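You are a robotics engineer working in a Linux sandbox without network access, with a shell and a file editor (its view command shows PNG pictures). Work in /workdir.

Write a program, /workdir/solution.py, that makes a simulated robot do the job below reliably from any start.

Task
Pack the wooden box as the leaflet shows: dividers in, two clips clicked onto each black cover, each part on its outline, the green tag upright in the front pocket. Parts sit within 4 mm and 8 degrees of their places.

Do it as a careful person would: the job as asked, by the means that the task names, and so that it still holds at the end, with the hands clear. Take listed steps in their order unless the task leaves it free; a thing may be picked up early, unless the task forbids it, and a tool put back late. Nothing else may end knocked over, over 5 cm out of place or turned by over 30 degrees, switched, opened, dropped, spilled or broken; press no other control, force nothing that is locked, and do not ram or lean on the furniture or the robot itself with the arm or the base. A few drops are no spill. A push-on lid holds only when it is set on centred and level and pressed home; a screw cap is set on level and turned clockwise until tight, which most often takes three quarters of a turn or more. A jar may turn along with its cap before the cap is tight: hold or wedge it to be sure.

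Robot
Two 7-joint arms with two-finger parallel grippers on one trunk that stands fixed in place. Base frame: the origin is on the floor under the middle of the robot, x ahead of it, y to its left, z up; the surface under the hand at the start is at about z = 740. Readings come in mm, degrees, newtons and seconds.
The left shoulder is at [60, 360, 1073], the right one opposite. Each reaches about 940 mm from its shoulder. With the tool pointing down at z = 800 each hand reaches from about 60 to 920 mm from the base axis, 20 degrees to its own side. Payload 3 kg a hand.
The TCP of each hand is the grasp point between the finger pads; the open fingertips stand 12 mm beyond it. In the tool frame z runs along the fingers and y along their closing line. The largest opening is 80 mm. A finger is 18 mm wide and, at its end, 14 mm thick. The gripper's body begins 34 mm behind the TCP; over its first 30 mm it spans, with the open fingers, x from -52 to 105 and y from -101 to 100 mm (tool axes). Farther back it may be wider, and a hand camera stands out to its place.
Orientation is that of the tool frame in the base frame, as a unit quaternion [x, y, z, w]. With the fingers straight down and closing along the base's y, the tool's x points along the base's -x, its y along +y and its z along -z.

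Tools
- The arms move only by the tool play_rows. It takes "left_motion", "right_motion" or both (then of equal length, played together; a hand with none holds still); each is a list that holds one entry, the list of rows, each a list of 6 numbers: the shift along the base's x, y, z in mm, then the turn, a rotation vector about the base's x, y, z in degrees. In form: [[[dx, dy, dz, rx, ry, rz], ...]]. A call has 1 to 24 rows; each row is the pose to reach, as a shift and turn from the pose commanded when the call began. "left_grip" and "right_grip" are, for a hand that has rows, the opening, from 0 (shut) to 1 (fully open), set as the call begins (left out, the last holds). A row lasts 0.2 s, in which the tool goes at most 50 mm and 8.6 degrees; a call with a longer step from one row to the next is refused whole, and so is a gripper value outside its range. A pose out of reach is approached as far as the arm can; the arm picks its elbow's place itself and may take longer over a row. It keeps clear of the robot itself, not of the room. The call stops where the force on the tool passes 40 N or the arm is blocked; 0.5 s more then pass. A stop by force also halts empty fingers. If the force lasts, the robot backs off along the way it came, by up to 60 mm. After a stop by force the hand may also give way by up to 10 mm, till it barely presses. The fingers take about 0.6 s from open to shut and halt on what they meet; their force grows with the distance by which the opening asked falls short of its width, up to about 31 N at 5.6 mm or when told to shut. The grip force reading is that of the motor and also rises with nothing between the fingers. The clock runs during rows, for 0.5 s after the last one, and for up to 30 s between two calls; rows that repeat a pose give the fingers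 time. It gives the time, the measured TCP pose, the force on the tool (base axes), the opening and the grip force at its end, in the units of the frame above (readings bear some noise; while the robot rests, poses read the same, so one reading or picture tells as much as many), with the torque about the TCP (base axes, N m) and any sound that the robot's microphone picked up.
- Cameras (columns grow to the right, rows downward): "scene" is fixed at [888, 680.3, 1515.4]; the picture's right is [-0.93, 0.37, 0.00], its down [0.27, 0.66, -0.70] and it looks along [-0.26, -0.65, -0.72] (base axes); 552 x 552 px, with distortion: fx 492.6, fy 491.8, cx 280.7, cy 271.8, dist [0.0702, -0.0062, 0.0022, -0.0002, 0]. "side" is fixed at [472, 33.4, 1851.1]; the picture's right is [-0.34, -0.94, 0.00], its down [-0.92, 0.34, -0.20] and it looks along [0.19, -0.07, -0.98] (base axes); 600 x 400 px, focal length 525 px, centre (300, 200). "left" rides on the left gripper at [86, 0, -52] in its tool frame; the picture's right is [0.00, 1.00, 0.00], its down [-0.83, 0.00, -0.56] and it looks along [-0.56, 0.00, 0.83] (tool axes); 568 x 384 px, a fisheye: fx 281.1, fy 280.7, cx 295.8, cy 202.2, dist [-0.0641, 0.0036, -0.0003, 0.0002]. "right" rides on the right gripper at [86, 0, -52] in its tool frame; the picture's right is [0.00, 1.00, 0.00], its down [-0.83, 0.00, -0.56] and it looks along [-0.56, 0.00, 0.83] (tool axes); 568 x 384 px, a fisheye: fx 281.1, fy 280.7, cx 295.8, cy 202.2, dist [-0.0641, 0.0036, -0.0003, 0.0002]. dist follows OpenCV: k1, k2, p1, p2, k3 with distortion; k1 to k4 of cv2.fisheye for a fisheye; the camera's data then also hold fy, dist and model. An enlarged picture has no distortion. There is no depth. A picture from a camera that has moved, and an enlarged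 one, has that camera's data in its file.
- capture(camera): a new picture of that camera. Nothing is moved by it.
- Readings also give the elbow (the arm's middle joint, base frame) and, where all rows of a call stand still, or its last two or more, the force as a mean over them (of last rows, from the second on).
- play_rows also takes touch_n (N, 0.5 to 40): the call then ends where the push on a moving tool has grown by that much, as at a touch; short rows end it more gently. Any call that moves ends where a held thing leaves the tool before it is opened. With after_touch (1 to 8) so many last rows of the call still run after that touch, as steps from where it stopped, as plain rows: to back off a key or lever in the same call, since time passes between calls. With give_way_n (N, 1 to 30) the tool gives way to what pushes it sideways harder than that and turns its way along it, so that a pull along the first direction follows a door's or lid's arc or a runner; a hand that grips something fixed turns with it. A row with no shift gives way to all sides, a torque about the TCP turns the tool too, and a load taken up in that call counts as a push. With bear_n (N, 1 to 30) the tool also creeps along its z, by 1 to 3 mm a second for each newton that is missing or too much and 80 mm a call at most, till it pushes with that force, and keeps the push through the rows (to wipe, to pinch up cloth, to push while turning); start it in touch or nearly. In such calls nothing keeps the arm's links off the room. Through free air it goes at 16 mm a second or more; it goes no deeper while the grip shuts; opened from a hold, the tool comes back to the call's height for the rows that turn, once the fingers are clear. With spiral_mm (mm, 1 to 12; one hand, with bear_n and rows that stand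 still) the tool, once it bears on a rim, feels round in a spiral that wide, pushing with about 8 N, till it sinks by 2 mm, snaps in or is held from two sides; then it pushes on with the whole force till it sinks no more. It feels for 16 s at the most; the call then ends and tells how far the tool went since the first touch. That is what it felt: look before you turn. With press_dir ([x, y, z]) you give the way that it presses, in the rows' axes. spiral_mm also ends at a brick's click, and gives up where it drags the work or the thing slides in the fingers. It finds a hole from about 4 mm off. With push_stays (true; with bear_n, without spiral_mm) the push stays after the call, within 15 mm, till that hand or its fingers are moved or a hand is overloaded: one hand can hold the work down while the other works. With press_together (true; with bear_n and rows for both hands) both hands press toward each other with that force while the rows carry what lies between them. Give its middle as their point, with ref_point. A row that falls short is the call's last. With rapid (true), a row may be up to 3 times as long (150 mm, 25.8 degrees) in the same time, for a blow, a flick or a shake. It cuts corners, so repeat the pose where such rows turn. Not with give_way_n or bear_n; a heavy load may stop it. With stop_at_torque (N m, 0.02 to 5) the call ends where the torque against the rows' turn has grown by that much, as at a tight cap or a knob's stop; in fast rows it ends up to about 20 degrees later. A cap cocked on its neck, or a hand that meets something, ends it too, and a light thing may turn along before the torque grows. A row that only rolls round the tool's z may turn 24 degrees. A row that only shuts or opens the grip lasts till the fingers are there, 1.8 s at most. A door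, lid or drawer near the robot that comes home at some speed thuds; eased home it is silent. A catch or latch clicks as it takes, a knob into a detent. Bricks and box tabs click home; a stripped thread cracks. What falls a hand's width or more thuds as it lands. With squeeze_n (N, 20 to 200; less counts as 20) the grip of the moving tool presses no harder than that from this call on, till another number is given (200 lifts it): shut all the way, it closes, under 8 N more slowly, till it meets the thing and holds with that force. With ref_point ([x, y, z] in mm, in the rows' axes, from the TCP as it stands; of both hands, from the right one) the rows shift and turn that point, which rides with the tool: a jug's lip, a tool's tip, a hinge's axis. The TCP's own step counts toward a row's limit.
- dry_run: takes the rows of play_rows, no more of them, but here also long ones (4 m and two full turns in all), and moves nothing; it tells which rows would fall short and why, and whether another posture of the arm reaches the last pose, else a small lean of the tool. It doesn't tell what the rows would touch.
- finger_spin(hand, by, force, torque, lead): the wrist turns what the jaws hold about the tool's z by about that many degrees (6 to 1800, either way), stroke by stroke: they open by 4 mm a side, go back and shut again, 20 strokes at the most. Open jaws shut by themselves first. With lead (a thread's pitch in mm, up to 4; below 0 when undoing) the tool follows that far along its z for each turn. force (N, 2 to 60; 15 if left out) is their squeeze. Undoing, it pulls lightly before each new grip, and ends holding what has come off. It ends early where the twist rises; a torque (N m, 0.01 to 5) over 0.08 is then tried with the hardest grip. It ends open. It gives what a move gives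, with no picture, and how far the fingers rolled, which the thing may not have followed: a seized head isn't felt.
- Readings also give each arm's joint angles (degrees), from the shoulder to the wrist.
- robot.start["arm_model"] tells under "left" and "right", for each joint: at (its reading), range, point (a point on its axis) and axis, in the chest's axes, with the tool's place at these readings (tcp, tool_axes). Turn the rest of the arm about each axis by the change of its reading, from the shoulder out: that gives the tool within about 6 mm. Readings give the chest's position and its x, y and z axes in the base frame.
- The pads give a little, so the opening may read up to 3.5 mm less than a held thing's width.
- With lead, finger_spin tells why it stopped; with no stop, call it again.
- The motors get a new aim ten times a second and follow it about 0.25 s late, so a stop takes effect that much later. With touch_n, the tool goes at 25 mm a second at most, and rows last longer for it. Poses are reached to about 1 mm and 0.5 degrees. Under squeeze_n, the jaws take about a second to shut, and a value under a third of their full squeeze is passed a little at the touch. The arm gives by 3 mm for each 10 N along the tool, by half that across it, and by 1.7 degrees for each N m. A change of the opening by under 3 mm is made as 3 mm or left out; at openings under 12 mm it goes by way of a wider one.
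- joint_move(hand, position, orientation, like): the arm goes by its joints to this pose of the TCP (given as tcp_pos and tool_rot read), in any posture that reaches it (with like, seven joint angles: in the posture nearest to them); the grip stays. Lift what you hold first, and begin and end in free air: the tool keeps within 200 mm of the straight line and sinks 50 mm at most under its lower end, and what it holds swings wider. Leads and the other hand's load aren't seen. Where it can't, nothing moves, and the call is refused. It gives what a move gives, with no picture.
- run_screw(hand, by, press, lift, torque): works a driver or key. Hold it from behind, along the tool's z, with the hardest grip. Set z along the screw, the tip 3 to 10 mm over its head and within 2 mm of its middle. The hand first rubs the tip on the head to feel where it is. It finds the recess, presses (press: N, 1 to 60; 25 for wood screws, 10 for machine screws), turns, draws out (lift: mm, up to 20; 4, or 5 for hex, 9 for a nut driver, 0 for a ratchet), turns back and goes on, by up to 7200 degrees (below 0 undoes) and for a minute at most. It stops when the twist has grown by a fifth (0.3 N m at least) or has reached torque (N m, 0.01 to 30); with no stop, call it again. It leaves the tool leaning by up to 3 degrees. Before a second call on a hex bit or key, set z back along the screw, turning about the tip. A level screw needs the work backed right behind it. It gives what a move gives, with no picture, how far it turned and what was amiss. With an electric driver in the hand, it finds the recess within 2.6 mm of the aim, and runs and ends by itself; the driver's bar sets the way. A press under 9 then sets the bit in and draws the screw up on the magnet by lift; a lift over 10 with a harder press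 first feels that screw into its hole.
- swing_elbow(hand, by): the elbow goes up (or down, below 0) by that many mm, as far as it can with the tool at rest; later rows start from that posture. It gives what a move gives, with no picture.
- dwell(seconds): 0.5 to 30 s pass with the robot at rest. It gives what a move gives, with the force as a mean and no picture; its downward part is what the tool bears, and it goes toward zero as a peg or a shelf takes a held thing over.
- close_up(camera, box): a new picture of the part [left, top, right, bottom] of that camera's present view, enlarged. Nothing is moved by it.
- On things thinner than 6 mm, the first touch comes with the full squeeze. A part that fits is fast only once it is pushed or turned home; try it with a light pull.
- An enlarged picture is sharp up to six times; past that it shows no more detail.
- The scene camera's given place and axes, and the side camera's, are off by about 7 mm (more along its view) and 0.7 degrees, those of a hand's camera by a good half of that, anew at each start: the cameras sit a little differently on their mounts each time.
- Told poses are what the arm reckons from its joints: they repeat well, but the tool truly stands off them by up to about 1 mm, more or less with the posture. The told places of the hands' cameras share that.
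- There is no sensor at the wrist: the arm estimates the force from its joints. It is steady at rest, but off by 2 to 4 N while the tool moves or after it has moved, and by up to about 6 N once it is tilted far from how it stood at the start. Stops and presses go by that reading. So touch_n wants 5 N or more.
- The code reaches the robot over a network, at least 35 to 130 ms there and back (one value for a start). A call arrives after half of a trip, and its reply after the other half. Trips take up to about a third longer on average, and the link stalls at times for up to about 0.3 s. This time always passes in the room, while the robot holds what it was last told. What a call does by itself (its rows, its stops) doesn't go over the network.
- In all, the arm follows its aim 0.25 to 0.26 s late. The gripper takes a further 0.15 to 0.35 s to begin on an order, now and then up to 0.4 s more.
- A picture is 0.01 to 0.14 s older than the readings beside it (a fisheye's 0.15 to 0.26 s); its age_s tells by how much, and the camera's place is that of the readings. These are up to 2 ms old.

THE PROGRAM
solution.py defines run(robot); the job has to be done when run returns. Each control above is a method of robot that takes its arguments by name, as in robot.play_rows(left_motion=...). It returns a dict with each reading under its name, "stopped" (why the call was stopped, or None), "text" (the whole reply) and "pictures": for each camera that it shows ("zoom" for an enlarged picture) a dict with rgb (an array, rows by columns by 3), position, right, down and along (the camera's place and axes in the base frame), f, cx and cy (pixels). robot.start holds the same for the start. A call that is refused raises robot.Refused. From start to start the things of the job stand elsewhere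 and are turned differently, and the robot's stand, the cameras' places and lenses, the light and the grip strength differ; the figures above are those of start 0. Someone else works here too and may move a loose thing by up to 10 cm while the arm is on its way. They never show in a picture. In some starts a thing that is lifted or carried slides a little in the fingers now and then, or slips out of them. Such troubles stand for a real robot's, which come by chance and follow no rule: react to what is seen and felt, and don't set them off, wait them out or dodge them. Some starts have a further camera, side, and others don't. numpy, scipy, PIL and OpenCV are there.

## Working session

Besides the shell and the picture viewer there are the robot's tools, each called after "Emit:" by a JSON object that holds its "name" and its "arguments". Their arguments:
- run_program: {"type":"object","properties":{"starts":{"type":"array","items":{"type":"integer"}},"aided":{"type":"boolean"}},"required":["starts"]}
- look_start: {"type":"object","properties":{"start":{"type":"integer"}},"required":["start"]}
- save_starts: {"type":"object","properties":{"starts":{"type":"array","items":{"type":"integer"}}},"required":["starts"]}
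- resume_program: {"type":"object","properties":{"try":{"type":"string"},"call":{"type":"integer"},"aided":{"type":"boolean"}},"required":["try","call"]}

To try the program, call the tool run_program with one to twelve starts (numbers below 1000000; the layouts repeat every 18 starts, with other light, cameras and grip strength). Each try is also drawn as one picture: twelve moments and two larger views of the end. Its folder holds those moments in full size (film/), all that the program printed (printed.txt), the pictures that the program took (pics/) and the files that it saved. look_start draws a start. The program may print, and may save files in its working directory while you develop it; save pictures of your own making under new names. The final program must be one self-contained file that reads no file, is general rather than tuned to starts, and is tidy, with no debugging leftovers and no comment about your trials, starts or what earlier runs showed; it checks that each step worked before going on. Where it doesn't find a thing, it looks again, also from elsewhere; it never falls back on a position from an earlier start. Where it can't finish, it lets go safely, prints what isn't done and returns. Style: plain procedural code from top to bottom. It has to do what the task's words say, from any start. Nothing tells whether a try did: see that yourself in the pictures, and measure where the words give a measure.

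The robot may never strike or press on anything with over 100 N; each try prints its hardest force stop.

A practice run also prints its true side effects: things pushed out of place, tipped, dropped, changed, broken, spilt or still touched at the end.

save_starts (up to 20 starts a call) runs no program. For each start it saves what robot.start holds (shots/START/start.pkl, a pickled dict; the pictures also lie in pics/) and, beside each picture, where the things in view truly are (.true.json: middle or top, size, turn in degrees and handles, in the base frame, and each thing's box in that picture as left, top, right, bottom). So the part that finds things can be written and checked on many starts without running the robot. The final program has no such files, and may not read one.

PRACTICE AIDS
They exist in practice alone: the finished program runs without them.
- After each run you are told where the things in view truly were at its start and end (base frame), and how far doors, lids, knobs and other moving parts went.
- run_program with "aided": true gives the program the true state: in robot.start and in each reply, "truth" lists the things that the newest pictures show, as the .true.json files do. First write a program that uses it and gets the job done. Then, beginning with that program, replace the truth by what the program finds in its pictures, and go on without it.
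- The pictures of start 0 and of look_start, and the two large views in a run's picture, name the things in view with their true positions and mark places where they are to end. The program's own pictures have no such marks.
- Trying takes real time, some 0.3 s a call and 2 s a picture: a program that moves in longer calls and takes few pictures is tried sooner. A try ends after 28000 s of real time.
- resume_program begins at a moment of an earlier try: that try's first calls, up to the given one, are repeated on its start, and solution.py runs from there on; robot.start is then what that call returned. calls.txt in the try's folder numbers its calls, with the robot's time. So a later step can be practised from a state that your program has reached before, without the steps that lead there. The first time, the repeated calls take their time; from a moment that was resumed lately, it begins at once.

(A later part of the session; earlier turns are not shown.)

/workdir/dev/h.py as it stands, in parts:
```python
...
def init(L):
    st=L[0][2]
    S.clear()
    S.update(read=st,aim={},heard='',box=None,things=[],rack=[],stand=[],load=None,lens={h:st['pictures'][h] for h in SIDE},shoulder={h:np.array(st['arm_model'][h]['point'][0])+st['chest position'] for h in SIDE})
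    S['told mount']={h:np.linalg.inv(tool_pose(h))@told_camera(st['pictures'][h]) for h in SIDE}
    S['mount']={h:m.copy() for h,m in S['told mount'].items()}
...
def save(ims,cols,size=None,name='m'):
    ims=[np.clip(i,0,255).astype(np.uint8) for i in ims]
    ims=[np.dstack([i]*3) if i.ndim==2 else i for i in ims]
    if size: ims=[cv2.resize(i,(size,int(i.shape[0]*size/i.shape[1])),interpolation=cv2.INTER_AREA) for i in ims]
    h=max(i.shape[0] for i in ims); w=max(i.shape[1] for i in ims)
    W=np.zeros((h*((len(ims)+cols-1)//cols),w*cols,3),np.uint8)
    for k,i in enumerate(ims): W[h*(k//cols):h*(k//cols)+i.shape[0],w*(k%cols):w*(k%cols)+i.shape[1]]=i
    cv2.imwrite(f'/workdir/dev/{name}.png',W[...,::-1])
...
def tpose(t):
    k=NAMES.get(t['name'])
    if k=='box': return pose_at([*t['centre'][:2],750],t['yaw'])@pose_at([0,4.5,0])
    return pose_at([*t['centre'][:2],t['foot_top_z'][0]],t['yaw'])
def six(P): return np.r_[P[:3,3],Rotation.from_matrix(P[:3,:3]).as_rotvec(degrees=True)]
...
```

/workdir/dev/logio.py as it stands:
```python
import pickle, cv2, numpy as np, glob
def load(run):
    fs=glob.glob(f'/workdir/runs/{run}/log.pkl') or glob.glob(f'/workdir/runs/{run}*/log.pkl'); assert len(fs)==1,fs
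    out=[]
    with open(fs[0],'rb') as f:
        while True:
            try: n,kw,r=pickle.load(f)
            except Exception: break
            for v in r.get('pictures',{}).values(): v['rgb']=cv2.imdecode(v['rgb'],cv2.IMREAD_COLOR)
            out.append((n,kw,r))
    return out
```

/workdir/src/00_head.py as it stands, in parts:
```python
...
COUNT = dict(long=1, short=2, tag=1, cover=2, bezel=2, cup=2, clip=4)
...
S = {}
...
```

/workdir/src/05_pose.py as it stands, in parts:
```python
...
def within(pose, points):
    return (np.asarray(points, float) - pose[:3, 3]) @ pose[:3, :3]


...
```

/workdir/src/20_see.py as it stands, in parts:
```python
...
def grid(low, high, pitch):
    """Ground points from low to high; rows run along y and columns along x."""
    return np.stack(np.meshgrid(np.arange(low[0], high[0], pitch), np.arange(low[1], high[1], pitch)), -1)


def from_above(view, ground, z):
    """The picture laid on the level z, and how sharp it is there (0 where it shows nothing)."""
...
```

Emit:
{"name": "run_program", "arguments": {"starts": [0,1,2,4,5,7,9,12,13,14], "aided": true}}

```text
start 0: the program ran to its end; ended at 853 s after 453 calls; force stops 0; side effects: none; picture: runs/018_start0/film.png
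truly, at the start (base frame, mm): wooden set box middle [710.0, -9.0, 769.0], turned -93.0 degrees; long divider middle [695.0, 230.0, 769.0], turned 0.0 degrees; short divider middle [695.0, 320.0, 769.0], turned 0.0 degrees; short divider middle [695.0, 275.0, 769.0], turned 0.0 degrees; black trim cover middle [482.0, -122.0, 747.0], turned -90.0 degrees; grey pull cup middle [470.0, -296.0, 755.0], turned -59.0 degrees; silver switch bezel middle [611.0, -426.0, 748.0], turned -13.0 degrees; black trim cover middle [715.0, -237.0, 747.0], turned -71.0 degrees; grey pull cup middle [871.0, -305.0, 755.0], turned 40.0 degrees; silver switch bezel middle [737.0, -361.0, 748.0], turned 96.0 degrees; green lot tag middle [785.0, 405.0, 778.0], turned -90.0 degrees; white cover clip middle [473.0, 286.0, 752.0], turned -77.0 degrees; white cover clip middle [645.0, 444.0, 752.0], turned -63.0 degrees; white cover clip middle [665.0, 386.0, 752.0], turned -92.0 degrees; white cover clip middle [727.0, 401.0, 752.0], turned 171.0 degrees
truly, at the end (base frame, mm): wooden set box middle [710.0, -9.0, 769.0], turned -93.0 degrees; long divider middle [715.0, -10.0, 773.0], turned -93.0 degrees; short divider middle [717.0, 38.0, 773.0], turned -3.0 degrees; short divider middle [713.0, -58.0, 773.0], turned -3.0 degrees; black trim cover middle [664.0, 88.0, 757.0], turned 87.0 degrees; grey pull cup middle [518.0, -230.0, 755.0], turned -66.0 degrees; silver switch bezel middle [603.0, -405.0, 748.0], turned -3.0 degrees; black trim cover middle [516.0, -140.0, 747.0], turned -7.0 degrees; grey pull cup middle [773.0, -20.0, 765.0], turned 87.0 degrees; silver switch bezel middle [723.0, -314.0, 748.0], turned 93.0 degrees; green lot tag middle [601.0, -55.0, 830.0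], turned -92.0 degrees; white cover clip middle [704.0, 117.0, 758.0], turned -134.0 degrees; white cover clip middle [674.0, 399.0, 748.0], turned -112.0 degrees; white cover clip middle [676.0, 315.0, 758.0], turned -135.0 degrees; white cover clip middle [793.0, 102.0, 762.0], turned -28.0 degrees; blue stock tote middle [670.0, -600.0, 777.0], turned -90.0 degrees

start 1: the program ran to its end; ended at 783 s after 411 calls; force stops 0; side effects: none; picture: runs/018_start1/film.png
truly, at the start (base frame, mm): wooden set box middle [612.0, 18.0, 769.0], turned -28.0 degrees; long divider middle [695.0, 230.0, 769.0], turned 0.0 degrees; short divider middle [695.0, 320.0, 769.0], turned 0.0 degrees; short divider middle [695.0, 275.0, 769.0], turned 0.0 degrees; black trim cover middle [586.0, -234.0, 747.0], turned -96.0 degrees; grey pull cup middle [615.0, -317.0, 755.0], turned -91.0 degrees; silver switch bezel middle [647.0, -421.0, 748.0], turned -175.0 degrees; black trim cover middle [754.0, -252.0, 747.0], turned -95.0 degrees; grey pull cup middle [488.0, -337.0, 755.0], turned 47.0 degrees; silver switch bezel middle [805.0, -327.0, 748.0], turned -92.0 degrees; green lot tag middle [785.0, 405.0, 778.0], turned -90.0 degrees; white cover clip middle [461.0, 294.0, 752.0], turned -88.0 degrees; white cover clip middle [536.0, 381.0, 752.0], turned -85.0 degrees; white cover clip middle [666.0, 391.0, 752.0], turned -49.0 degrees; white cover clip middle [706.0, 435.0, 752.0], turned -90.0 degrees; blue stock tote middle [670.0, 600.0, 777.0], turned -90.0 degrees
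truly, at the end (base frame, mm): wooden set box middle [613.0, 18.0, 769.0], turned -28.0 degrees; long divider middle [615.0, 23.0, 773.0], turned -28.0 degrees; short divider middle [571.0, 45.0, 773.0], turned -118.0 degrees; short divider middle [658.0, 0.0, 773.0], turned -118.0 degrees; black trim cover middle [504.0, 19.0, 757.0], turned -28.0 degrees; grey pull cup middle [615.0, -317.0, 755.0], turned -91.0 degrees; silver switch bezel middle [643.0, -427.0, 748.0], turned -142.0 degrees; black trim cover middle [594.0, -20.0, 781.0], turned -90.0 degrees; grey pull cup middle [641.0, 70.0, 765.0], turned -28.0 degrees; silver switch bezel middle [673.0, -72.0, 758.0], turned -29.0 degrees; green lot tag middle [748.0, 415.0, 753.0], turned -2.0 degrees; white cover clip middle [442.0, 139.0, 748.0], turned -111.0 degrees; white cover clip middle [511.0, -31.0, 762.0], turned 125.0 degrees; white cover clip middle [640.0, 333.0, 758.0], turned -73.0 degrees; white cover clip middle [566.0, 135.0, 762.0], turned -161.0 degrees; blue stock tote middle [670.0, 600.0, 777.0], turned -90.0 degrees

start 2: the program ran to its end; ended at 824 s after 439 calls; force stops 0; side effects: none; picture: runs/018_start2/film.png
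truly, at the start (base frame, mm): wooden set box middle [657.0, 57.0, 769.0], turned 176.0 degrees; long divider middle [695.0, 230.0, 769.0], turned 0.0 degrees; short divider middle [695.0, 320.0, 769.0], turned 0.0 degrees; short divider middle [695.0, 275.0, 769.0], turned 0.0 degrees; black trim cover middle [572.0, -237.0, 747.0], turned -72.0 degrees; grey pull cup middle [606.0, -356.0, 755.0], turned -109.0 degrees; silver switch bezel middle [404.0, -42.0, 748.0], turned 8.0 degrees; black trim cover middle [713.0, -159.0, 747.0], turned -59.0 degrees; grey pull cup middle [648.0, -456.0, 755.0], turned 102.0 degrees; silver switch bezel middle [890.0, -405.0, 748.0], turned -147.0 degrees; green lot tag middle [785.0, 405.0, 778.0], turned -90.0 degrees; white cover clip middle [467.0, 342.0, 752.0], turned 176.0 degrees; white cover clip middle [561.0, 395.0, 752.0], turned -10.0 degrees; white cover clip middle [603.0, 416.0, 752.0], turned -77.0 degrees; white cover clip middle [671.0, 422.0, 752.0], turned -173.0 degrees; blue stock tote middle [670.0, 600.0, 777.0], turned -90.0 degrees
truly, at the end (base frame, mm): wooden set box middle [656.0, 57.0, 769.0], turned 176.0 degrees; long divider middle [655.0, 52.0, 773.0], turned -4.0 degrees; short divider middle [703.0, 48.0, 773.0], turned -94.0 degrees; short divider middle [607.0, 56.0, 773.0], turned -94.0 degrees; black trim cover middle [755.0, 100.0, 757.0], turned -4.0 degrees; grey pull cup middle [659.0, 108.0, 765.0], turned -3.0 degrees; silver switch bezel middle [562.0, 114.0, 758.0], turned 176.0 degrees; black trim cover middle [716.0, -124.0, 747.0], turned -5.0 degrees; grey pull cup middle [649.0, -430.0, 755.0], turned 107.0 degrees; silver switch bezel middle [552.0, 6.0, 758.0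], turned -4.0 degrees; green lot tag middle [656.0, 263.0, 778.0], turned -149.0 degrees; white cover clip middle [498.0, 250.0, 748.0], turned 131.0 degrees; white cover clip middle [704.0, 293.0, 754.0], turned -100.0 degrees; white cover clip middle [754.0, 76.0, 772.0], turned 119.0 degrees; white cover clip middle [646.0, 362.0, 748.0], turned -2.0 degrees; blue stock tote middle [670.0, 600.0, 777.0], turned -90.0 degrees

start 4: the program ran to its end; ended at 824 s after 423 calls; force stops 0; side effects: none; picture: runs/018_start4/film.png
truly, at the start (base frame, mm): wooden set box middle [636.0, 103.0, 769.0], turned -13.0 degrees; long divider middle [695.0, 330.0, 769.0], turned 0.0 degrees; short divider middle [695.0, 420.0, 769.0], turned 0.0 degrees; short divider middle [695.0, 375.0, 769.0], turned 0.0 degrees; black trim cover middle [567.0, -125.0, 747.0], turned -83.0 degrees; grey pull cup middle [473.0, -277.0, 755.0], turned 63.0 degrees; silver switch bezel middle [640.0, -251.0, 748.0], turned 25.0 degrees; black trim cover middle [737.0, -115.0, 747.0], turned -80.0 degrees; grey pull cup middle [415.0, -124.0, 755.0], turned -38.0 degrees; silver switch bezel middle [865.0, -220.0, 748.0], turned 157.0 degrees; green lot tag middle [785.0, 505.0, 778.0], turned -90.0 degrees; white cover clip middle [532.0, 383.0, 752.0], turned 15.0 degrees; white cover clip middle [548.0, 432.0, 752.0], turned -79.0 degrees; white cover clip middle [625.0, 552.0, 752.0], turned 164.0 degrees; white cover clip middle [718.0, 508.0, 752.0], turned -25.0 degrees; blue stock tote middle [670.0, 700.0, 777.0], turned -90.0 degrees
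truly, at the end (base frame, mm): wooden set box middle [636.0, 103.0, 769.0], turned -13.0 degrees; long divider middle [637.0, 108.0, 773.0], turned -13.0 degrees; short divider middle [684.0, 96.0, 773.0], turned -103.0 degrees; short divider middle [590.0, 119.0, 773.0], turned -103.0 degrees; black trim cover middle [531.0, 75.0, 757.0], turned -13.0 degrees; grey pull cup middle [566.0, -49.0, 759.0], turned 42.0 degrees; silver switch bezel middle [723.0, 29.0, 758.0], turned 173.0 degrees; black trim cover middle [737.0, -116.0, 747.0], turned -80.0 degrees; grey pull cup middle [485.0, -66.0, 755.0], turned -29.0 degrees; silver switch bezel middle [598.0, -201.0, 748.0], turned 176.0 degrees; green lot tag middle [767.0, 408.0, 792.0], turned -76.0 degrees; white cover clip middle [518.0, 381.0, 748.0], turned 39.0 degrees; white cover clip middle [546.0, 362.0, 752.0], turned -108.0 degrees; white cover clip middle [563.0, 205.0, 762.0], turned -3.0 degrees; white cover clip middle [688.0, 440.0, 758.0], turned -38.0 degrees; blue stock tote middle [670.0, 700.0, 777.0], turned -90.0 degrees

start 5: the program ran to its end; ended at 815 s after 434 calls; force stops 0; side effects: none; picture: runs/018_start5/film.png
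truly, at the start (base frame, mm): wooden set box middle [669.0, 89.0, 769.0], turned -96.0 degrees; long divider middle [695.0, 330.0, 769.0], turned 0.0 degrees; short divider middle [695.0, 420.0, 769.0], turned 0.0 degrees; short divider middle [695.0, 375.0, 769.0], turned 0.0 degrees; black trim cover middle [556.0, -161.0, 747.0], turned -114.0 degrees; grey pull cup middle [504.0, -273.0, 755.0], turned 22.0 degrees; silver switch bezel middle [435.0, -133.0, 748.0], turned -62.0 degrees; black trim cover middle [797.0, -133.0, 747.0], turned 97.0 degrees; grey pull cup middle [795.0, -220.0, 755.0], turned -95.0 degrees; silver switch bezel middle [688.0, -358.0, 748.0], turned 124.0 degrees; green lot tag middle [785.0, 505.0, 778.0], turned -90.0 degrees; white cover clip middle [533.0, 503.0, 752.0], turned -90.0 degrees; white cover clip middle [515.0, 429.0, 752.0], turned -124.0 degrees; white cover clip middle [601.0, 503.0, 752.0], turned -82.0 degrees; white cover clip middle [620.0, 550.0, 752.0], turned 127.0 degrees; blue stock tote middle [670.0, 700.0, 777.0], turned -90.0 degrees
truly, at the end (base frame, mm): wooden set box middle [669.0, 88.0, 769.0], turned -96.0 degrees; long divider middle [673.0, 88.0, 773.0], turned -96.0 degrees; short divider middle [669.0, 40.0, 773.0], turned -6.0 degrees; short divider middle [679.0, 136.0, 773.0], turned -6.0 degrees; black trim cover middle [629.0, 186.0, 757.0], turned -93.0 degrees; grey pull cup middle [618.0, 95.0, 765.0], turned 84.0 degrees; silver switch bezel middle [610.0, 1.0, 758.0], turned -97.0 degrees; black trim cover middle [645.0, -160.0, 747.0], turned -179.0 degrees; grey pull cup middle [788.0, -187.0, 755.0], turned -95.0 degrees; silver switch bezel middle [685.0, -331.0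, 748.0], turned 81.0 degrees; green lot tag middle [710.0, 421.0, 748.0], turned -91.0 degrees; white cover clip middle [559.0, 386.0, 752.0], turned -100.0 degrees; white cover clip middle [596.0, 219.0, 762.0], turned -178.0 degrees; white cover clip middle [705.0, 211.0, 762.0], turned -109.0 degrees; white cover clip middle [760.0, 182.0, 762.0], turned 55.0 degrees; blue stock tote middle [670.0, 700.0, 777.0], turned -90.0 degrees

start 7: the program ran to its end; ended at 581 s after 303 calls; force stops 0; side effects: none; picture: runs/018_start7/film.png
truly, at the start (base frame, mm): wooden set box middle [706.0, -24.0, 769.0], turned -94.0 degrees; long divider middle [695.0, 230.0, 769.0], turned 0.0 degrees; short divider middle [695.0, 320.0, 769.0], turned 0.0 degrees; short divider middle [695.0, 275.0, 769.0], turned 0.0 degrees; black trim cover middle [571.0, -250.0, 747.0], turned -89.0 degrees; grey pull cup middle [489.0, -86.0, 755.0], turned -173.0 degrees; silver switch bezel middle [552.0, -335.0, 748.0], turned -60.0 degrees; black trim cover middle [768.0, -235.0, 747.0], turned -88.0 degrees; grey pull cup middle [592.0, -440.0, 755.0], turned -70.0 degrees; silver switch bezel middle [689.0, -343.0, 748.0], turned -102.0 degrees; green lot tag middle [785.0, 405.0, 778.0], turned -90.0 degrees; white cover clip middle [437.0, 352.0, 752.0], turned -86.0 degrees; white cover clip middle [560.0, 426.0, 752.0], turned -176.0 degrees; white cover clip middle [550.0, 331.0, 752.0], turned -64.0 degrees; white cover clip middle [628.0, 427.0, 752.0], turned -84.0 degrees
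truly, at the end (base frame, mm): wooden set box middle [706.0, -24.0, 769.0], turned -94.0 degrees; long divider middle [705.0, 223.0, 762.0], turned -12.0 degrees; short divider middle [714.0, 24.0, 781.0], turned -4.0 degrees; short divider middle [706.0, -73.0, 773.0], turned -4.0 degrees; black trim cover middle [571.0, -250.0, 747.0], turned -89.0 degrees; grey pull cup middle [669.0, -51.0, 769.0], turned -94.0 degrees; silver switch bezel middle [656.0, -118.0, 758.0], turned -76.0 degrees; black trim cover middle [768.0, -235.0, 747.0], turned -88.0 degrees; grey pull cup middle [592.0, -440.0, 755.0], turned -70.0 degrees; silver switch bezel middle [689.0, -343.0, 748.0], turned -102.0 degrees; green lot tag middle [696.0, 311.0, 748.0], turned -165.0 degrees; white cover clip middle [437.0, 352.0, 752.0], turned -86.0 degrees; white cover clip middle [694.0, 170.0, 752.0], turned 96.0 degrees; white cover clip middle [591.0, 162.0, 748.0], turned 1.0 degrees; white cover clip middle [628.0, 427.0, 752.0], turned -84.0 degrees; blue stock tote middle [670.0, 600.0, 777.0], turned -90.0 degrees

start 9: the program ran to its end; ended at 518 s after 271 calls; force stops 0; side effects: none; picture: runs/018_start9/film.png
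truly, at the start (base frame, mm): wooden set box middle [692.0, -100.0, 769.0], turned -95.0 degrees; long divider middle [695.0, 130.0, 769.0], turned 0.0 degrees; short divider middle [695.0, 220.0, 769.0], turned 0.0 degrees; short divider middle [695.0, 175.0, 769.0], turned 0.0 degrees; black trim cover middle [575.0, -358.0, 747.0], turned -92.0 degrees; grey pull cup middle [479.0, -182.0, 755.0], turned 47.0 degrees; silver switch bezel middle [475.0, -531.0, 748.0], turned -78.0 degrees; black trim cover middle [708.0, -348.0, 747.0], turned -71.0 degrees; grey pull cup middle [485.0, -292.0, 755.0], turned -179.0 degrees; silver switch bezel middle [842.0, -425.0, 748.0], turned -114.0 degrees; green lot tag middle [785.0, 305.0, 778.0], turned -90.0 degrees; white cover clip middle [554.0, 301.0, 752.0], turned -74.0 degrees; white cover clip middle [491.0, 252.0, 752.0], turned -55.0 degrees; white cover clip middle [661.0, 286.0, 752.0], turned -178.0 degrees; white cover clip middle [710.0, 281.0, 752.0], turned -94.0 degrees
truly, at the end (base frame, mm): wooden set box middle [692.0, -100.0, 769.0], turned -95.0 degrees; long divider middle [697.0, -101.0, 773.0], turned -95.0 degrees; short divider middle [701.0, -52.0, 773.0], turned -5.0 degrees; short divider middle [695.0, 145.0, 783.0], turned 0.0 degrees; black trim cover middle [630.0, -186.0, 757.0], turned -95.0 degrees; grey pull cup middle [479.0, -182.0, 755.0], turned 47.0 degrees; silver switch bezel middle [475.0, -531.0, 748.0], turned -78.0 degrees; black trim cover middle [708.0, -348.0, 747.0], turned -71.0 degrees; grey pull cup middle [641.0, -95.0, 765.0], turned 85.0 degrees; silver switch bezel middle [842.0, -425.0, 748.0], turned -114.0 degrees; green lot tag middle [780.0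, 295.0, 792.0], turned -90.0 degrees; white cover clip middle [737.0, -9.0, 762.0], turned -79.0 degrees; white cover clip middle [564.0, 116.0, 752.0], turned -58.0 degrees; white cover clip middle [661.0, 286.0, 752.0], turned -178.0 degrees; white cover clip middle [710.0, 281.0, 752.0], turned -94.0 degrees; blue stock tote middle [670.0, 500.0, 777.0], turned -90.0 degrees

start 12: the program ran to its end; ended at 589 s after 301 calls; force stops 0; side effects: none; picture: runs/018_start12/film.png
truly, at the start (base frame, mm): wooden set box middle [642.0, 7.0, 769.0], turned -87.0 degrees; long divider middle [695.0, 230.0, 769.0], turned 0.0 degrees; short divider middle [695.0, 320.0, 769.0], turned 0.0 degrees; short divider middle [695.0, 275.0, 769.0], turned 0.0 degrees; black trim cover middle [521.0, -244.0, 747.0], turned -63.0 degrees; grey pull cup middle [826.0, -275.0, 755.0], turned 13.0 degrees; silver switch bezel middle [878.0, -406.0, 748.0], turned -121.0 degrees; black trim cover middle [665.0, -227.0, 747.0], turned -126.0 degrees; grey pull cup middle [725.0, -328.0, 755.0], turned 100.0 degrees; silver switch bezel middle [580.0, -458.0, 748.0], turned -60.0 degrees; green lot tag middle [785.0, 405.0, 778.0], turned -90.0 degrees; white cover clip middle [422.0, 311.0, 752.0], turned -70.0 degrees; white cover clip middle [480.0, 347.0, 752.0], turned -83.0 degrees; white cover clip middle [687.0, 417.0, 752.0], turned -108.0 degrees; white cover clip middle [600.0, 388.0, 752.0], turned -95.0 degrees
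truly, at the end (base frame, mm): wooden set box middle [642.0, 6.0, 769.0], turned -87.0 degrees; long divider middle [647.0, 6.0, 773.0], turned -87.0 degrees; short divider middle [645.0, 54.0, 773.0], turned 3.0 degrees; short divider middle [679.0, 186.0, 742.0], turned 0.0 degrees; black trim cover middle [588.0, 92.0, 757.0], turned -91.0 degrees; grey pull cup middle [826.0, -275.0, 755.0], turned 13.0 degrees; silver switch bezel middle [878.0, -406.0, 748.0], turned -121.0 degrees; black trim cover middle [665.0, -227.0, 747.0], turned -126.0 degrees; grey pull cup middle [607.0, -41.0, 787.0], turned 93.0 degrees; silver switch bezel middle [591.0, -232.0, 748.0], turned 34.0 degrees; green lot tag middle [529.0, -84.0, 792.0], turned -88.0 degrees; white cover clip middle [422.0, 311.0, 752.0], turned -70.0 degrees; white cover clip middle [555.0, 62.0, 762.0], turned -104.0 degrees; white cover clip middle [687.0, 417.0, 752.0], turned -108.0 degrees; white cover clip middle [739.0, 278.0, 754.0], turned -93.0 degrees; blue stock tote middle [670.0, -600.0, 777.0], turned -90.0 degrees

start 13: the program crashed; ended at 713 s after 365 calls; force stops 0; side effects: wb tag is still touched; picture: runs/018_start13/film.png
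truly, at the start (base frame, mm): wooden set box middle [664.0, -85.0, 769.0], turned -97.0 degrees; long divider middle [695.0, 130.0, 769.0], turned 0.0 degrees; short divider middle [695.0, 220.0, 769.0], turned 0.0 degrees; short divider middle [695.0, 175.0, 769.0], turned 0.0 degrees; black trim cover middle [573.0, -320.0, 747.0], turned -99.0 degrees; grey pull cup middle [677.0, -441.0, 755.0], turned -97.0 degrees; silver switch bezel middle [438.0, -456.0, 748.0], turned -101.0 degrees; black trim cover middle [709.0, -331.0, 747.0], turned -101.0 degrees; grey pull cup middle [818.0, -401.0, 755.0], turned 89.0 degrees; silver switch bezel middle [808.0, -509.0, 748.0], turned 65.0 degrees; green lot tag middle [785.0, 305.0, 778.0], turned -90.0 degrees; white cover clip middle [546.0, 178.0, 752.0], turned -50.0 degrees; white cover clip middle [659.0, 345.0, 752.0], turned 6.0 degrees; white cover clip middle [578.0, 334.0, 752.0], turned -96.0 degrees; white cover clip middle [643.0, 287.0, 752.0], turned -71.0 degrees; blue stock tote middle [670.0, -700.0, 777.0], turned -90.0 degrees
truly, at the end (base frame, mm): wooden set box middle [666.0, -86.0, 769.0], turned -97.0 degrees; long divider middle [671.0, -87.0, 773.0], turned -97.0 degrees; short divider middle [678.0, -39.0, 773.0], turned -7.0 degrees; short divider middle [665.0, -135.0, 773.0], turned -7.0 degrees; black trim cover middle [629.0, 17.0, 757.0], turned 83.0 degrees; grey pull cup middle [635.0, -226.0, 821.0], turned -98.0 degrees; silver switch bezel middle [438.0, -456.0, 748.0], turned -101.0 degrees; black trim cover middle [717.0, -236.0, 805.0], turned -101.0 degrees; grey pull cup middle [801.0, -346.0, 755.0], turned 85.0 degrees; silver switch bezel middle [808.0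, -509.0, 748.0], turned 65.0 degrees; green lot tag middle [587.0, -66.0, 845.0], turned -96.0 degrees; white cover clip middle [559.0, 151.0, 752.0], turned -33.0 degrees; white cover clip middle [761.0, -2.0, 762.0], turned -67.0 degrees; white cover clip middle [602.0, 276.0, 752.0], turned -105.0 degrees; white cover clip middle [655.0, 13.0, 771.0], turned 167.0 degrees; leaflet middle [966.0, -145.0, 873.0], turned -95.0 degrees
Traceback (most recent call last):
  File "solution.py", line 1499, in run
    try: _run(robot)
         ~~~~^^^^^^^
  File "solution.py", line 1530, in _run
    play(hand,rows[k:k+5],**{hand+'_grip':(job['way']['span']+(8 if job['way']['hold']==0 else -8))/80})
    ~~~~^^^^^^^^^^^^^^^^^^^^^^^^^^^^^^^^^^^^^^^^^^^^^^^^^^^^^^^^^^^^^^^^^^^^^^^^^^^^^^^^^^^^^^^^^^^^^^^^
  File "solution.py", line 206, in play
    S["read"] = S["robot"].play_rows(**{hand + "_motion": [rows]}, **options)
                ~~~~~~~~~~~~~~~~~~~~^^^^^^^^^^^^^^^^^^^^^^^^^^^^^^^^^^^^^^^^^
  File "solution.py", line 1452, in f
    try: r=getattr(s._r,name)(**kw)
           ~~~~~~~~~~~~~~~~~~^^^^^^
Refused: row 1 steps farther than a row can; nothing moved

start 14: the program ran to its end; ended at 510 s after 269 calls; force stops 0; side effects: none; picture: runs/018_start14/film.png
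truly, at the start (base frame, mm): wooden set box middle [678.0, 86.0, 769.0], turned -94.0 degrees; long divider middle [695.0, 330.0, 769.0], turned 0.0 degrees; short divider middle [695.0, 420.0, 769.0], turned 0.0 degrees; short divider middle [695.0, 375.0, 769.0], turned 0.0 degrees; black trim cover middle [529.0, -155.0, 747.0], turned -99.0 degrees; grey pull cup middle [473.0, 93.0, 755.0], turned 21.0 degrees; silver switch bezel middle [567.0, -257.0, 748.0], turned -60.0 degrees; black trim cover middle [742.0, -141.0, 747.0], turned -94.0 degrees; grey pull cup middle [897.0, -232.0, 755.0], turned -54.0 degrees; silver switch bezel middle [735.0, -225.0, 748.0], turned -119.0 degrees; green lot tag middle [785.0, 505.0, 778.0], turned -90.0 degrees; white cover clip middle [525.0, 448.0, 752.0], turned -118.0 degrees; white cover clip middle [531.0, 408.0, 752.0], turned -99.0 degrees; white cover clip middle [690.0, 521.0, 752.0], turned -91.0 degrees; white cover clip middle [734.0, 515.0, 752.0], turned -73.0 degrees; blue stock tote middle [670.0, 700.0, 777.0], turned -90.0 degrees
truly, at the end (base frame, mm): wooden set box middle [678.0, 86.0, 769.0], turned -94.0 degrees; long divider middle [682.0, 86.0, 773.0], turned -94.0 degrees; short divider middle [679.0, 37.0, 773.0], turned -4.0 degrees; short divider middle [686.0, 134.0, 773.0], turned -4.0 degrees; black trim cover middle [621.0, 141.0, 805.0], turned -94.0 degrees; grey pull cup middle [473.0, 93.0, 755.0], turned 21.0 degrees; silver switch bezel middle [620.0, -7.0, 758.0], turned 85.0 degrees; black trim cover middle [742.0, -141.0, 747.0], turned -94.0 degrees; grey pull cup middle [897.0, -232.0, 755.0], turned -54.0 degrees; silver switch bezel middle [735.0, -225.0,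 748.0], turned -119.0 degrees; green lot tag middle [654.0, 142.0, 813.0], turned -93.0 degrees; white cover clip middle [731.0, 293.0, 748.0], turned -145.0 degrees; white cover clip middle [612.0, 184.0, 762.0], turned -170.0 degrees; white cover clip middle [690.0, 521.0, 752.0], turned -91.0 degrees; white cover clip middle [734.0, 515.0, 752.0], turned -73.0 degrees; leaflet middle [1000.0, 79.0, 873.0], turned -99.0 degrees
```

```bash
cd /workdir && cat > dev/d.py <<'E'
from h import *
def drops(pat='018'):
    D=[]
    for f in sorted(glob.glob(f'/workdir/runs/{pat}*/drops.pkl'),key=lambda f:int(f.split('start')[1].split('/')[0])):
        for d in pickle.load(open(f,'rb')):
            d['run']=f.split('/')[-2]; D.append(d)
    return D
def setup(d):
    S.clear(); S.update(pickle.loads(pickle.dumps(d['S']))); S['room']=d['room'].astype(float)
    for v in d['far']+d['near']: v['colour']=v['rgb'].astype(np.float32)
    return S['things'][d['index']]
E
cd dev && python - <<'E'
from d import *
D=drops(); print(len(D))
for k in COUNT:
    for i,d in enumerate(D):
        if d['kind']==k:
            c=np.array(d['t']['centre']); b=within(d['S']['box'],c); inb=(abs(b[:2])<[160,130]).all()
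            print(i,k,'tilt',d['t']['tilt'],'z',int(c[2]),'d',int(np.linalg.norm((c-d['p'])[:2])),'BOX %d,%d'%tuple(b[:2]) if inb else '',end=' | ')
    print()
ims=[]
for i,d in enumerate(D):
    if d['kind']!='clip' and (d['t']['tilt']>3 or d['t']['foot_top_z'][0]>752):
        im=cv2.resize(d['near'][1]['rgb'],(250,250),interpolation=cv2.INTER_AREA); cv2.putText(im,'%d %s'%(i,d['kind']),(3,240),0,0.5,(255,255,0)); ims.append(im)
save(ims,6)
E
```

```text
82
48 long tilt 90 z 762 d 91  | 
49 short tilt 3 z 781 d 1 BOX -48,0 | 50 short tilt 0 z 773 d 0 BOX 48,0 | 56 short tilt 0 z 783 d 147  | 62 short tilt 90 z 742 d 151  | 76 short tilt 8 z 806 d 3 BOX 50,1 | 
9 tag tilt 0 z 830 d 3 BOX 50,-111 | 18 tag tilt 90 z 753 d 225  | 28 tag tilt 0 z 778 d 83  | 37 tag tilt 0 z 792 d 52  | 47 tag tilt 90 z 748 d 113  | 55 tag tilt 90 z 748 d 174  | 61 tag tilt 0 z 792 d 134  | 68 tag tilt 0 z 792 d 1 BOX 84,-121 | 81 tag tilt 91 z 813 d 153 BOX -53,-32 | 
0 cover tilt 0 z 747 d 41  | 10 cover tilt 28 z 781 d 127 BOX 1,-47 | 19 cover tilt 0 z 747 d 117  | 38 cover tilt 0 z 747 d 4  | 57 cover tilt 0 z 757 d 140 BOX 91,-58 | 63 cover tilt 0 z 757 d 8 BOX -88,-53 | 69 cover tilt 0 z 805 d 157 BOX 143,64 | 77 cover tilt 1 z 805 d 46 BOX -50,-65 | 
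7 bezel tilt 0 z 748 d 136  | 8 bezel tilt 0 z 748 d 4  | 16 bezel tilt 0 z 758 d 0 BOX 95,-55 | 17 bezel tilt 0 z 748 d 8  | 26 bezel tilt 0 z 758 d 1 BOX 96,-55 | 27 bezel tilt 0 z 758 d 3 BOX 98,52 | 35 bezel tilt 0 z 758 d 4 BOX 100,-55 | 36 bezel tilt 0 z 748 d 2  | 45 bezel tilt 0 z 758 d 3 BOX 93,-54 | 46 bezel tilt 0 z 748 d 14  | 54 bezel tilt 0 z 758 d 7 BOX 97,-47 | 67 bezel tilt 0 z 748 d 65  | 80 bezel tilt 0 z 758 d 0 BOX 97,-55 | 
5 cup tilt 0 z 755 d 143  | 6 cup tilt 0 z 765 d 8 BOX 8,58 | 15 cup tilt 0 z 765 d 0 BOX 0,54 | 24 cup tilt 0 z 765 d 2 BOX 0,-56 | 25 cup tilt 0 z 755 d 163  | 33 cup tilt 0 z 755 d 130  | 34 cup tilt 84 z 759 d 142  | 43 cup tilt 0 z 765 d 2 BOX -1,-56 | 44 cup tilt 0 z 755 d 119  | 53 cup tilt 84 z 769 d 34 BOX 29,-39 | 60 cup tilt 0 z 765 d 1 BOX 0,-56 | 66 cup tilt 34 z 787 d 47 BOX 45,-41 | 74 cup tilt 11 z 821 d 134 BOX 142,-18 | 75 cup tilt 0 z 755 d 152  | 
1 clip tilt 105 z 758 d 69 BOX -125,-16 | 2 clip tilt 0 z 758 d 28  | 3 clip tilt 105 z 748 d 136  | 4 clip tilt 0 z 762 d 18 BOX -114,72 | 11 clip tilt 65 z 762 d 34 BOX -66,-96 | 12 clip tilt 0 z 758 d 59  | 13 clip tilt 105 z 748 d 86  | 14 clip tilt 0 z 762 d 2 BOX -96,75 | 20 clip tilt 105 z 754 d 63  | 21 clip tilt 0 z 772 d 2 BOX -97,-32 | 22 clip tilt 105 z 748 d 139  | 23 clip tilt 105 z 748 d 128  | 29 clip tilt 105 z 748 d 77  | 30 clip tilt 0 z 752 d 54  | 31 clip tilt 0 z 758 d 92  | 32 clip tilt 0 z 762 d 0 BOX -95,78 | 39 clip tilt 0 z 762 d 28 BOX -122,-92 | 40 clip tilt 0 z 752 d 137  | 41 clip tilt 0 z 762 d 31 BOX -125,17 | 42 clip tilt 0 z 762 d 6 BOX -103,74 | 51 clip tilt 105 z 748 d 97  | 52 clip tilt 0 z 752 d 82  | 58 clip tilt 0 z 752 d 117  | 59 clip tilt 0 z 762 d 1 BOX -94,31 | 64 clip tilt 0 z 762 d 36 BOX -59,-88 | 65 clip tilt 105 z 754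 d 176  | 70 clip tilt 0 z 752 d 49  | 71 clip tilt 177 z 771 d 3 BOX -97,-27 | 72 clip tilt 0 z 752 d 115  | 73 clip tilt 0 z 762 d 1 BOX -95,79 | 78 clip tilt 0 z 762 d 3 BOX -92,-77 | 79 clip tilt 105 z 748 d 115  | 
```

View /workdir/dev/m.png

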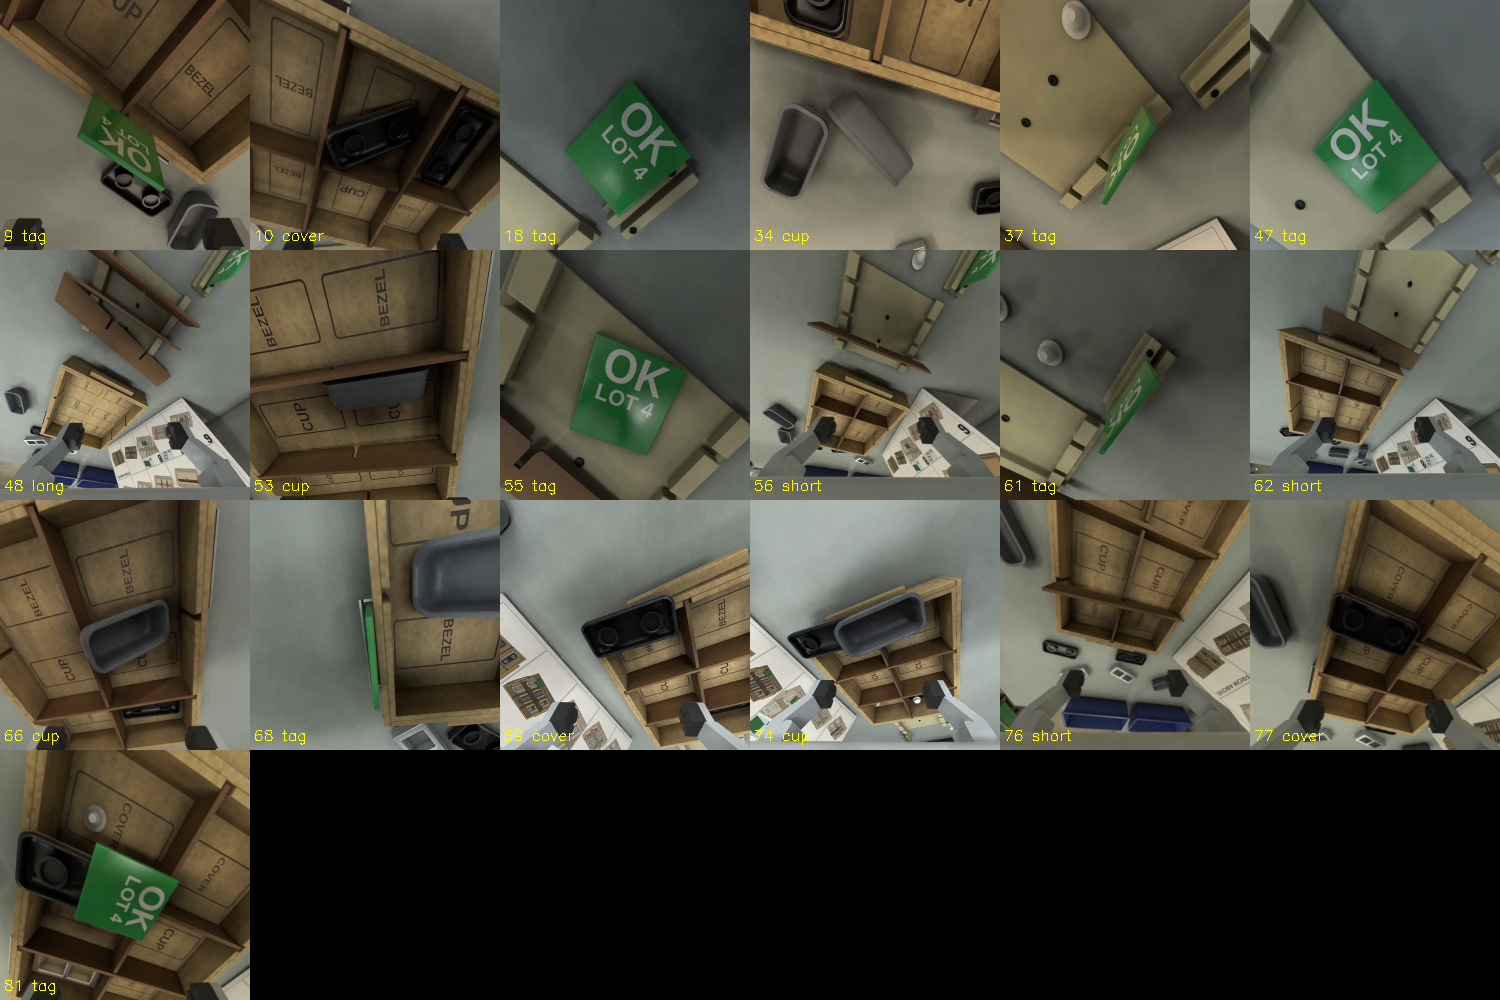

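```bash
cd /workdir
cd dev && python - <<'E'
from d import *
D=drops(); ims=[]
for i,k in((3,0),(3,1),(13,1),(20,2),(1,1),(11,0),(71,1),(21,1),(34,0),(34,2),(53,0),(53,2)):
    im=cv2.resize(D[i]['near'][k]['rgb'],(330,330),interpolation=cv2.INTER_AREA); cv2.putText(im,'%d'%i,(3,320),0,0.5,(255,255,0)); ims.append(im)
save(ims,4)
# ortho views
out=[]
for i,z,c,half in((55,746,(695,300),(110,140)),(62,744,(679,186),(130,60)),(48,764,(705,223),(160,70)),(47,750,(710,421),(40,40))):
    d=D[i]; setup(d); g=grid(np.subtract(c,half),np.add(c,half),0.5 if i!=47 else 0.2); best=None
    for v in d['far']+d['near']:
        col,sh=from_above(v,g,z); sh=sh*(3 if any(v is w for w in d['near']) else 1)
        if best is None: best=col; bs=sh
        else: best=np.where((sh>bs)[...,None],col,best); bs=np.maximum(bs,sh)
    out.append(255*(best[::-1]/255)**0.7)
save(out,2,name='m2'); print(D[55]['S']['rack'][0][:3,3],[s[:3,3] for s in D[55]['S']['rack']],D[55]['S']['stand'][0][:3,3])
L=load('017_start0'); print(L[0][2]['arm_model']['left']['range'],L[0][2]['arm_model']['right']['range'])
E
```

```text
[694.81 230.37 746.  ] [array([694.81, 230.37, 746.  ]), array([694.88, 320.27, 746.  ]), array([694.67, 275.27, 746.  ])] [784.53 404.76 746.  ]
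[[-164.0, 164.0], [-99.0, 99.0], [-164.0, 164.0], [6.0, 174.0], [-164.0, 164.0], [-33.0, 179.0], [-209.0, 119.0]] [[-164.0, 164.0], [-99.0, 99.0], [-164.0, 164.0], [6.0, 174.0], [-164.0, 164.0], [-33.0, 179.0], [-209.0, 119.0]]
```

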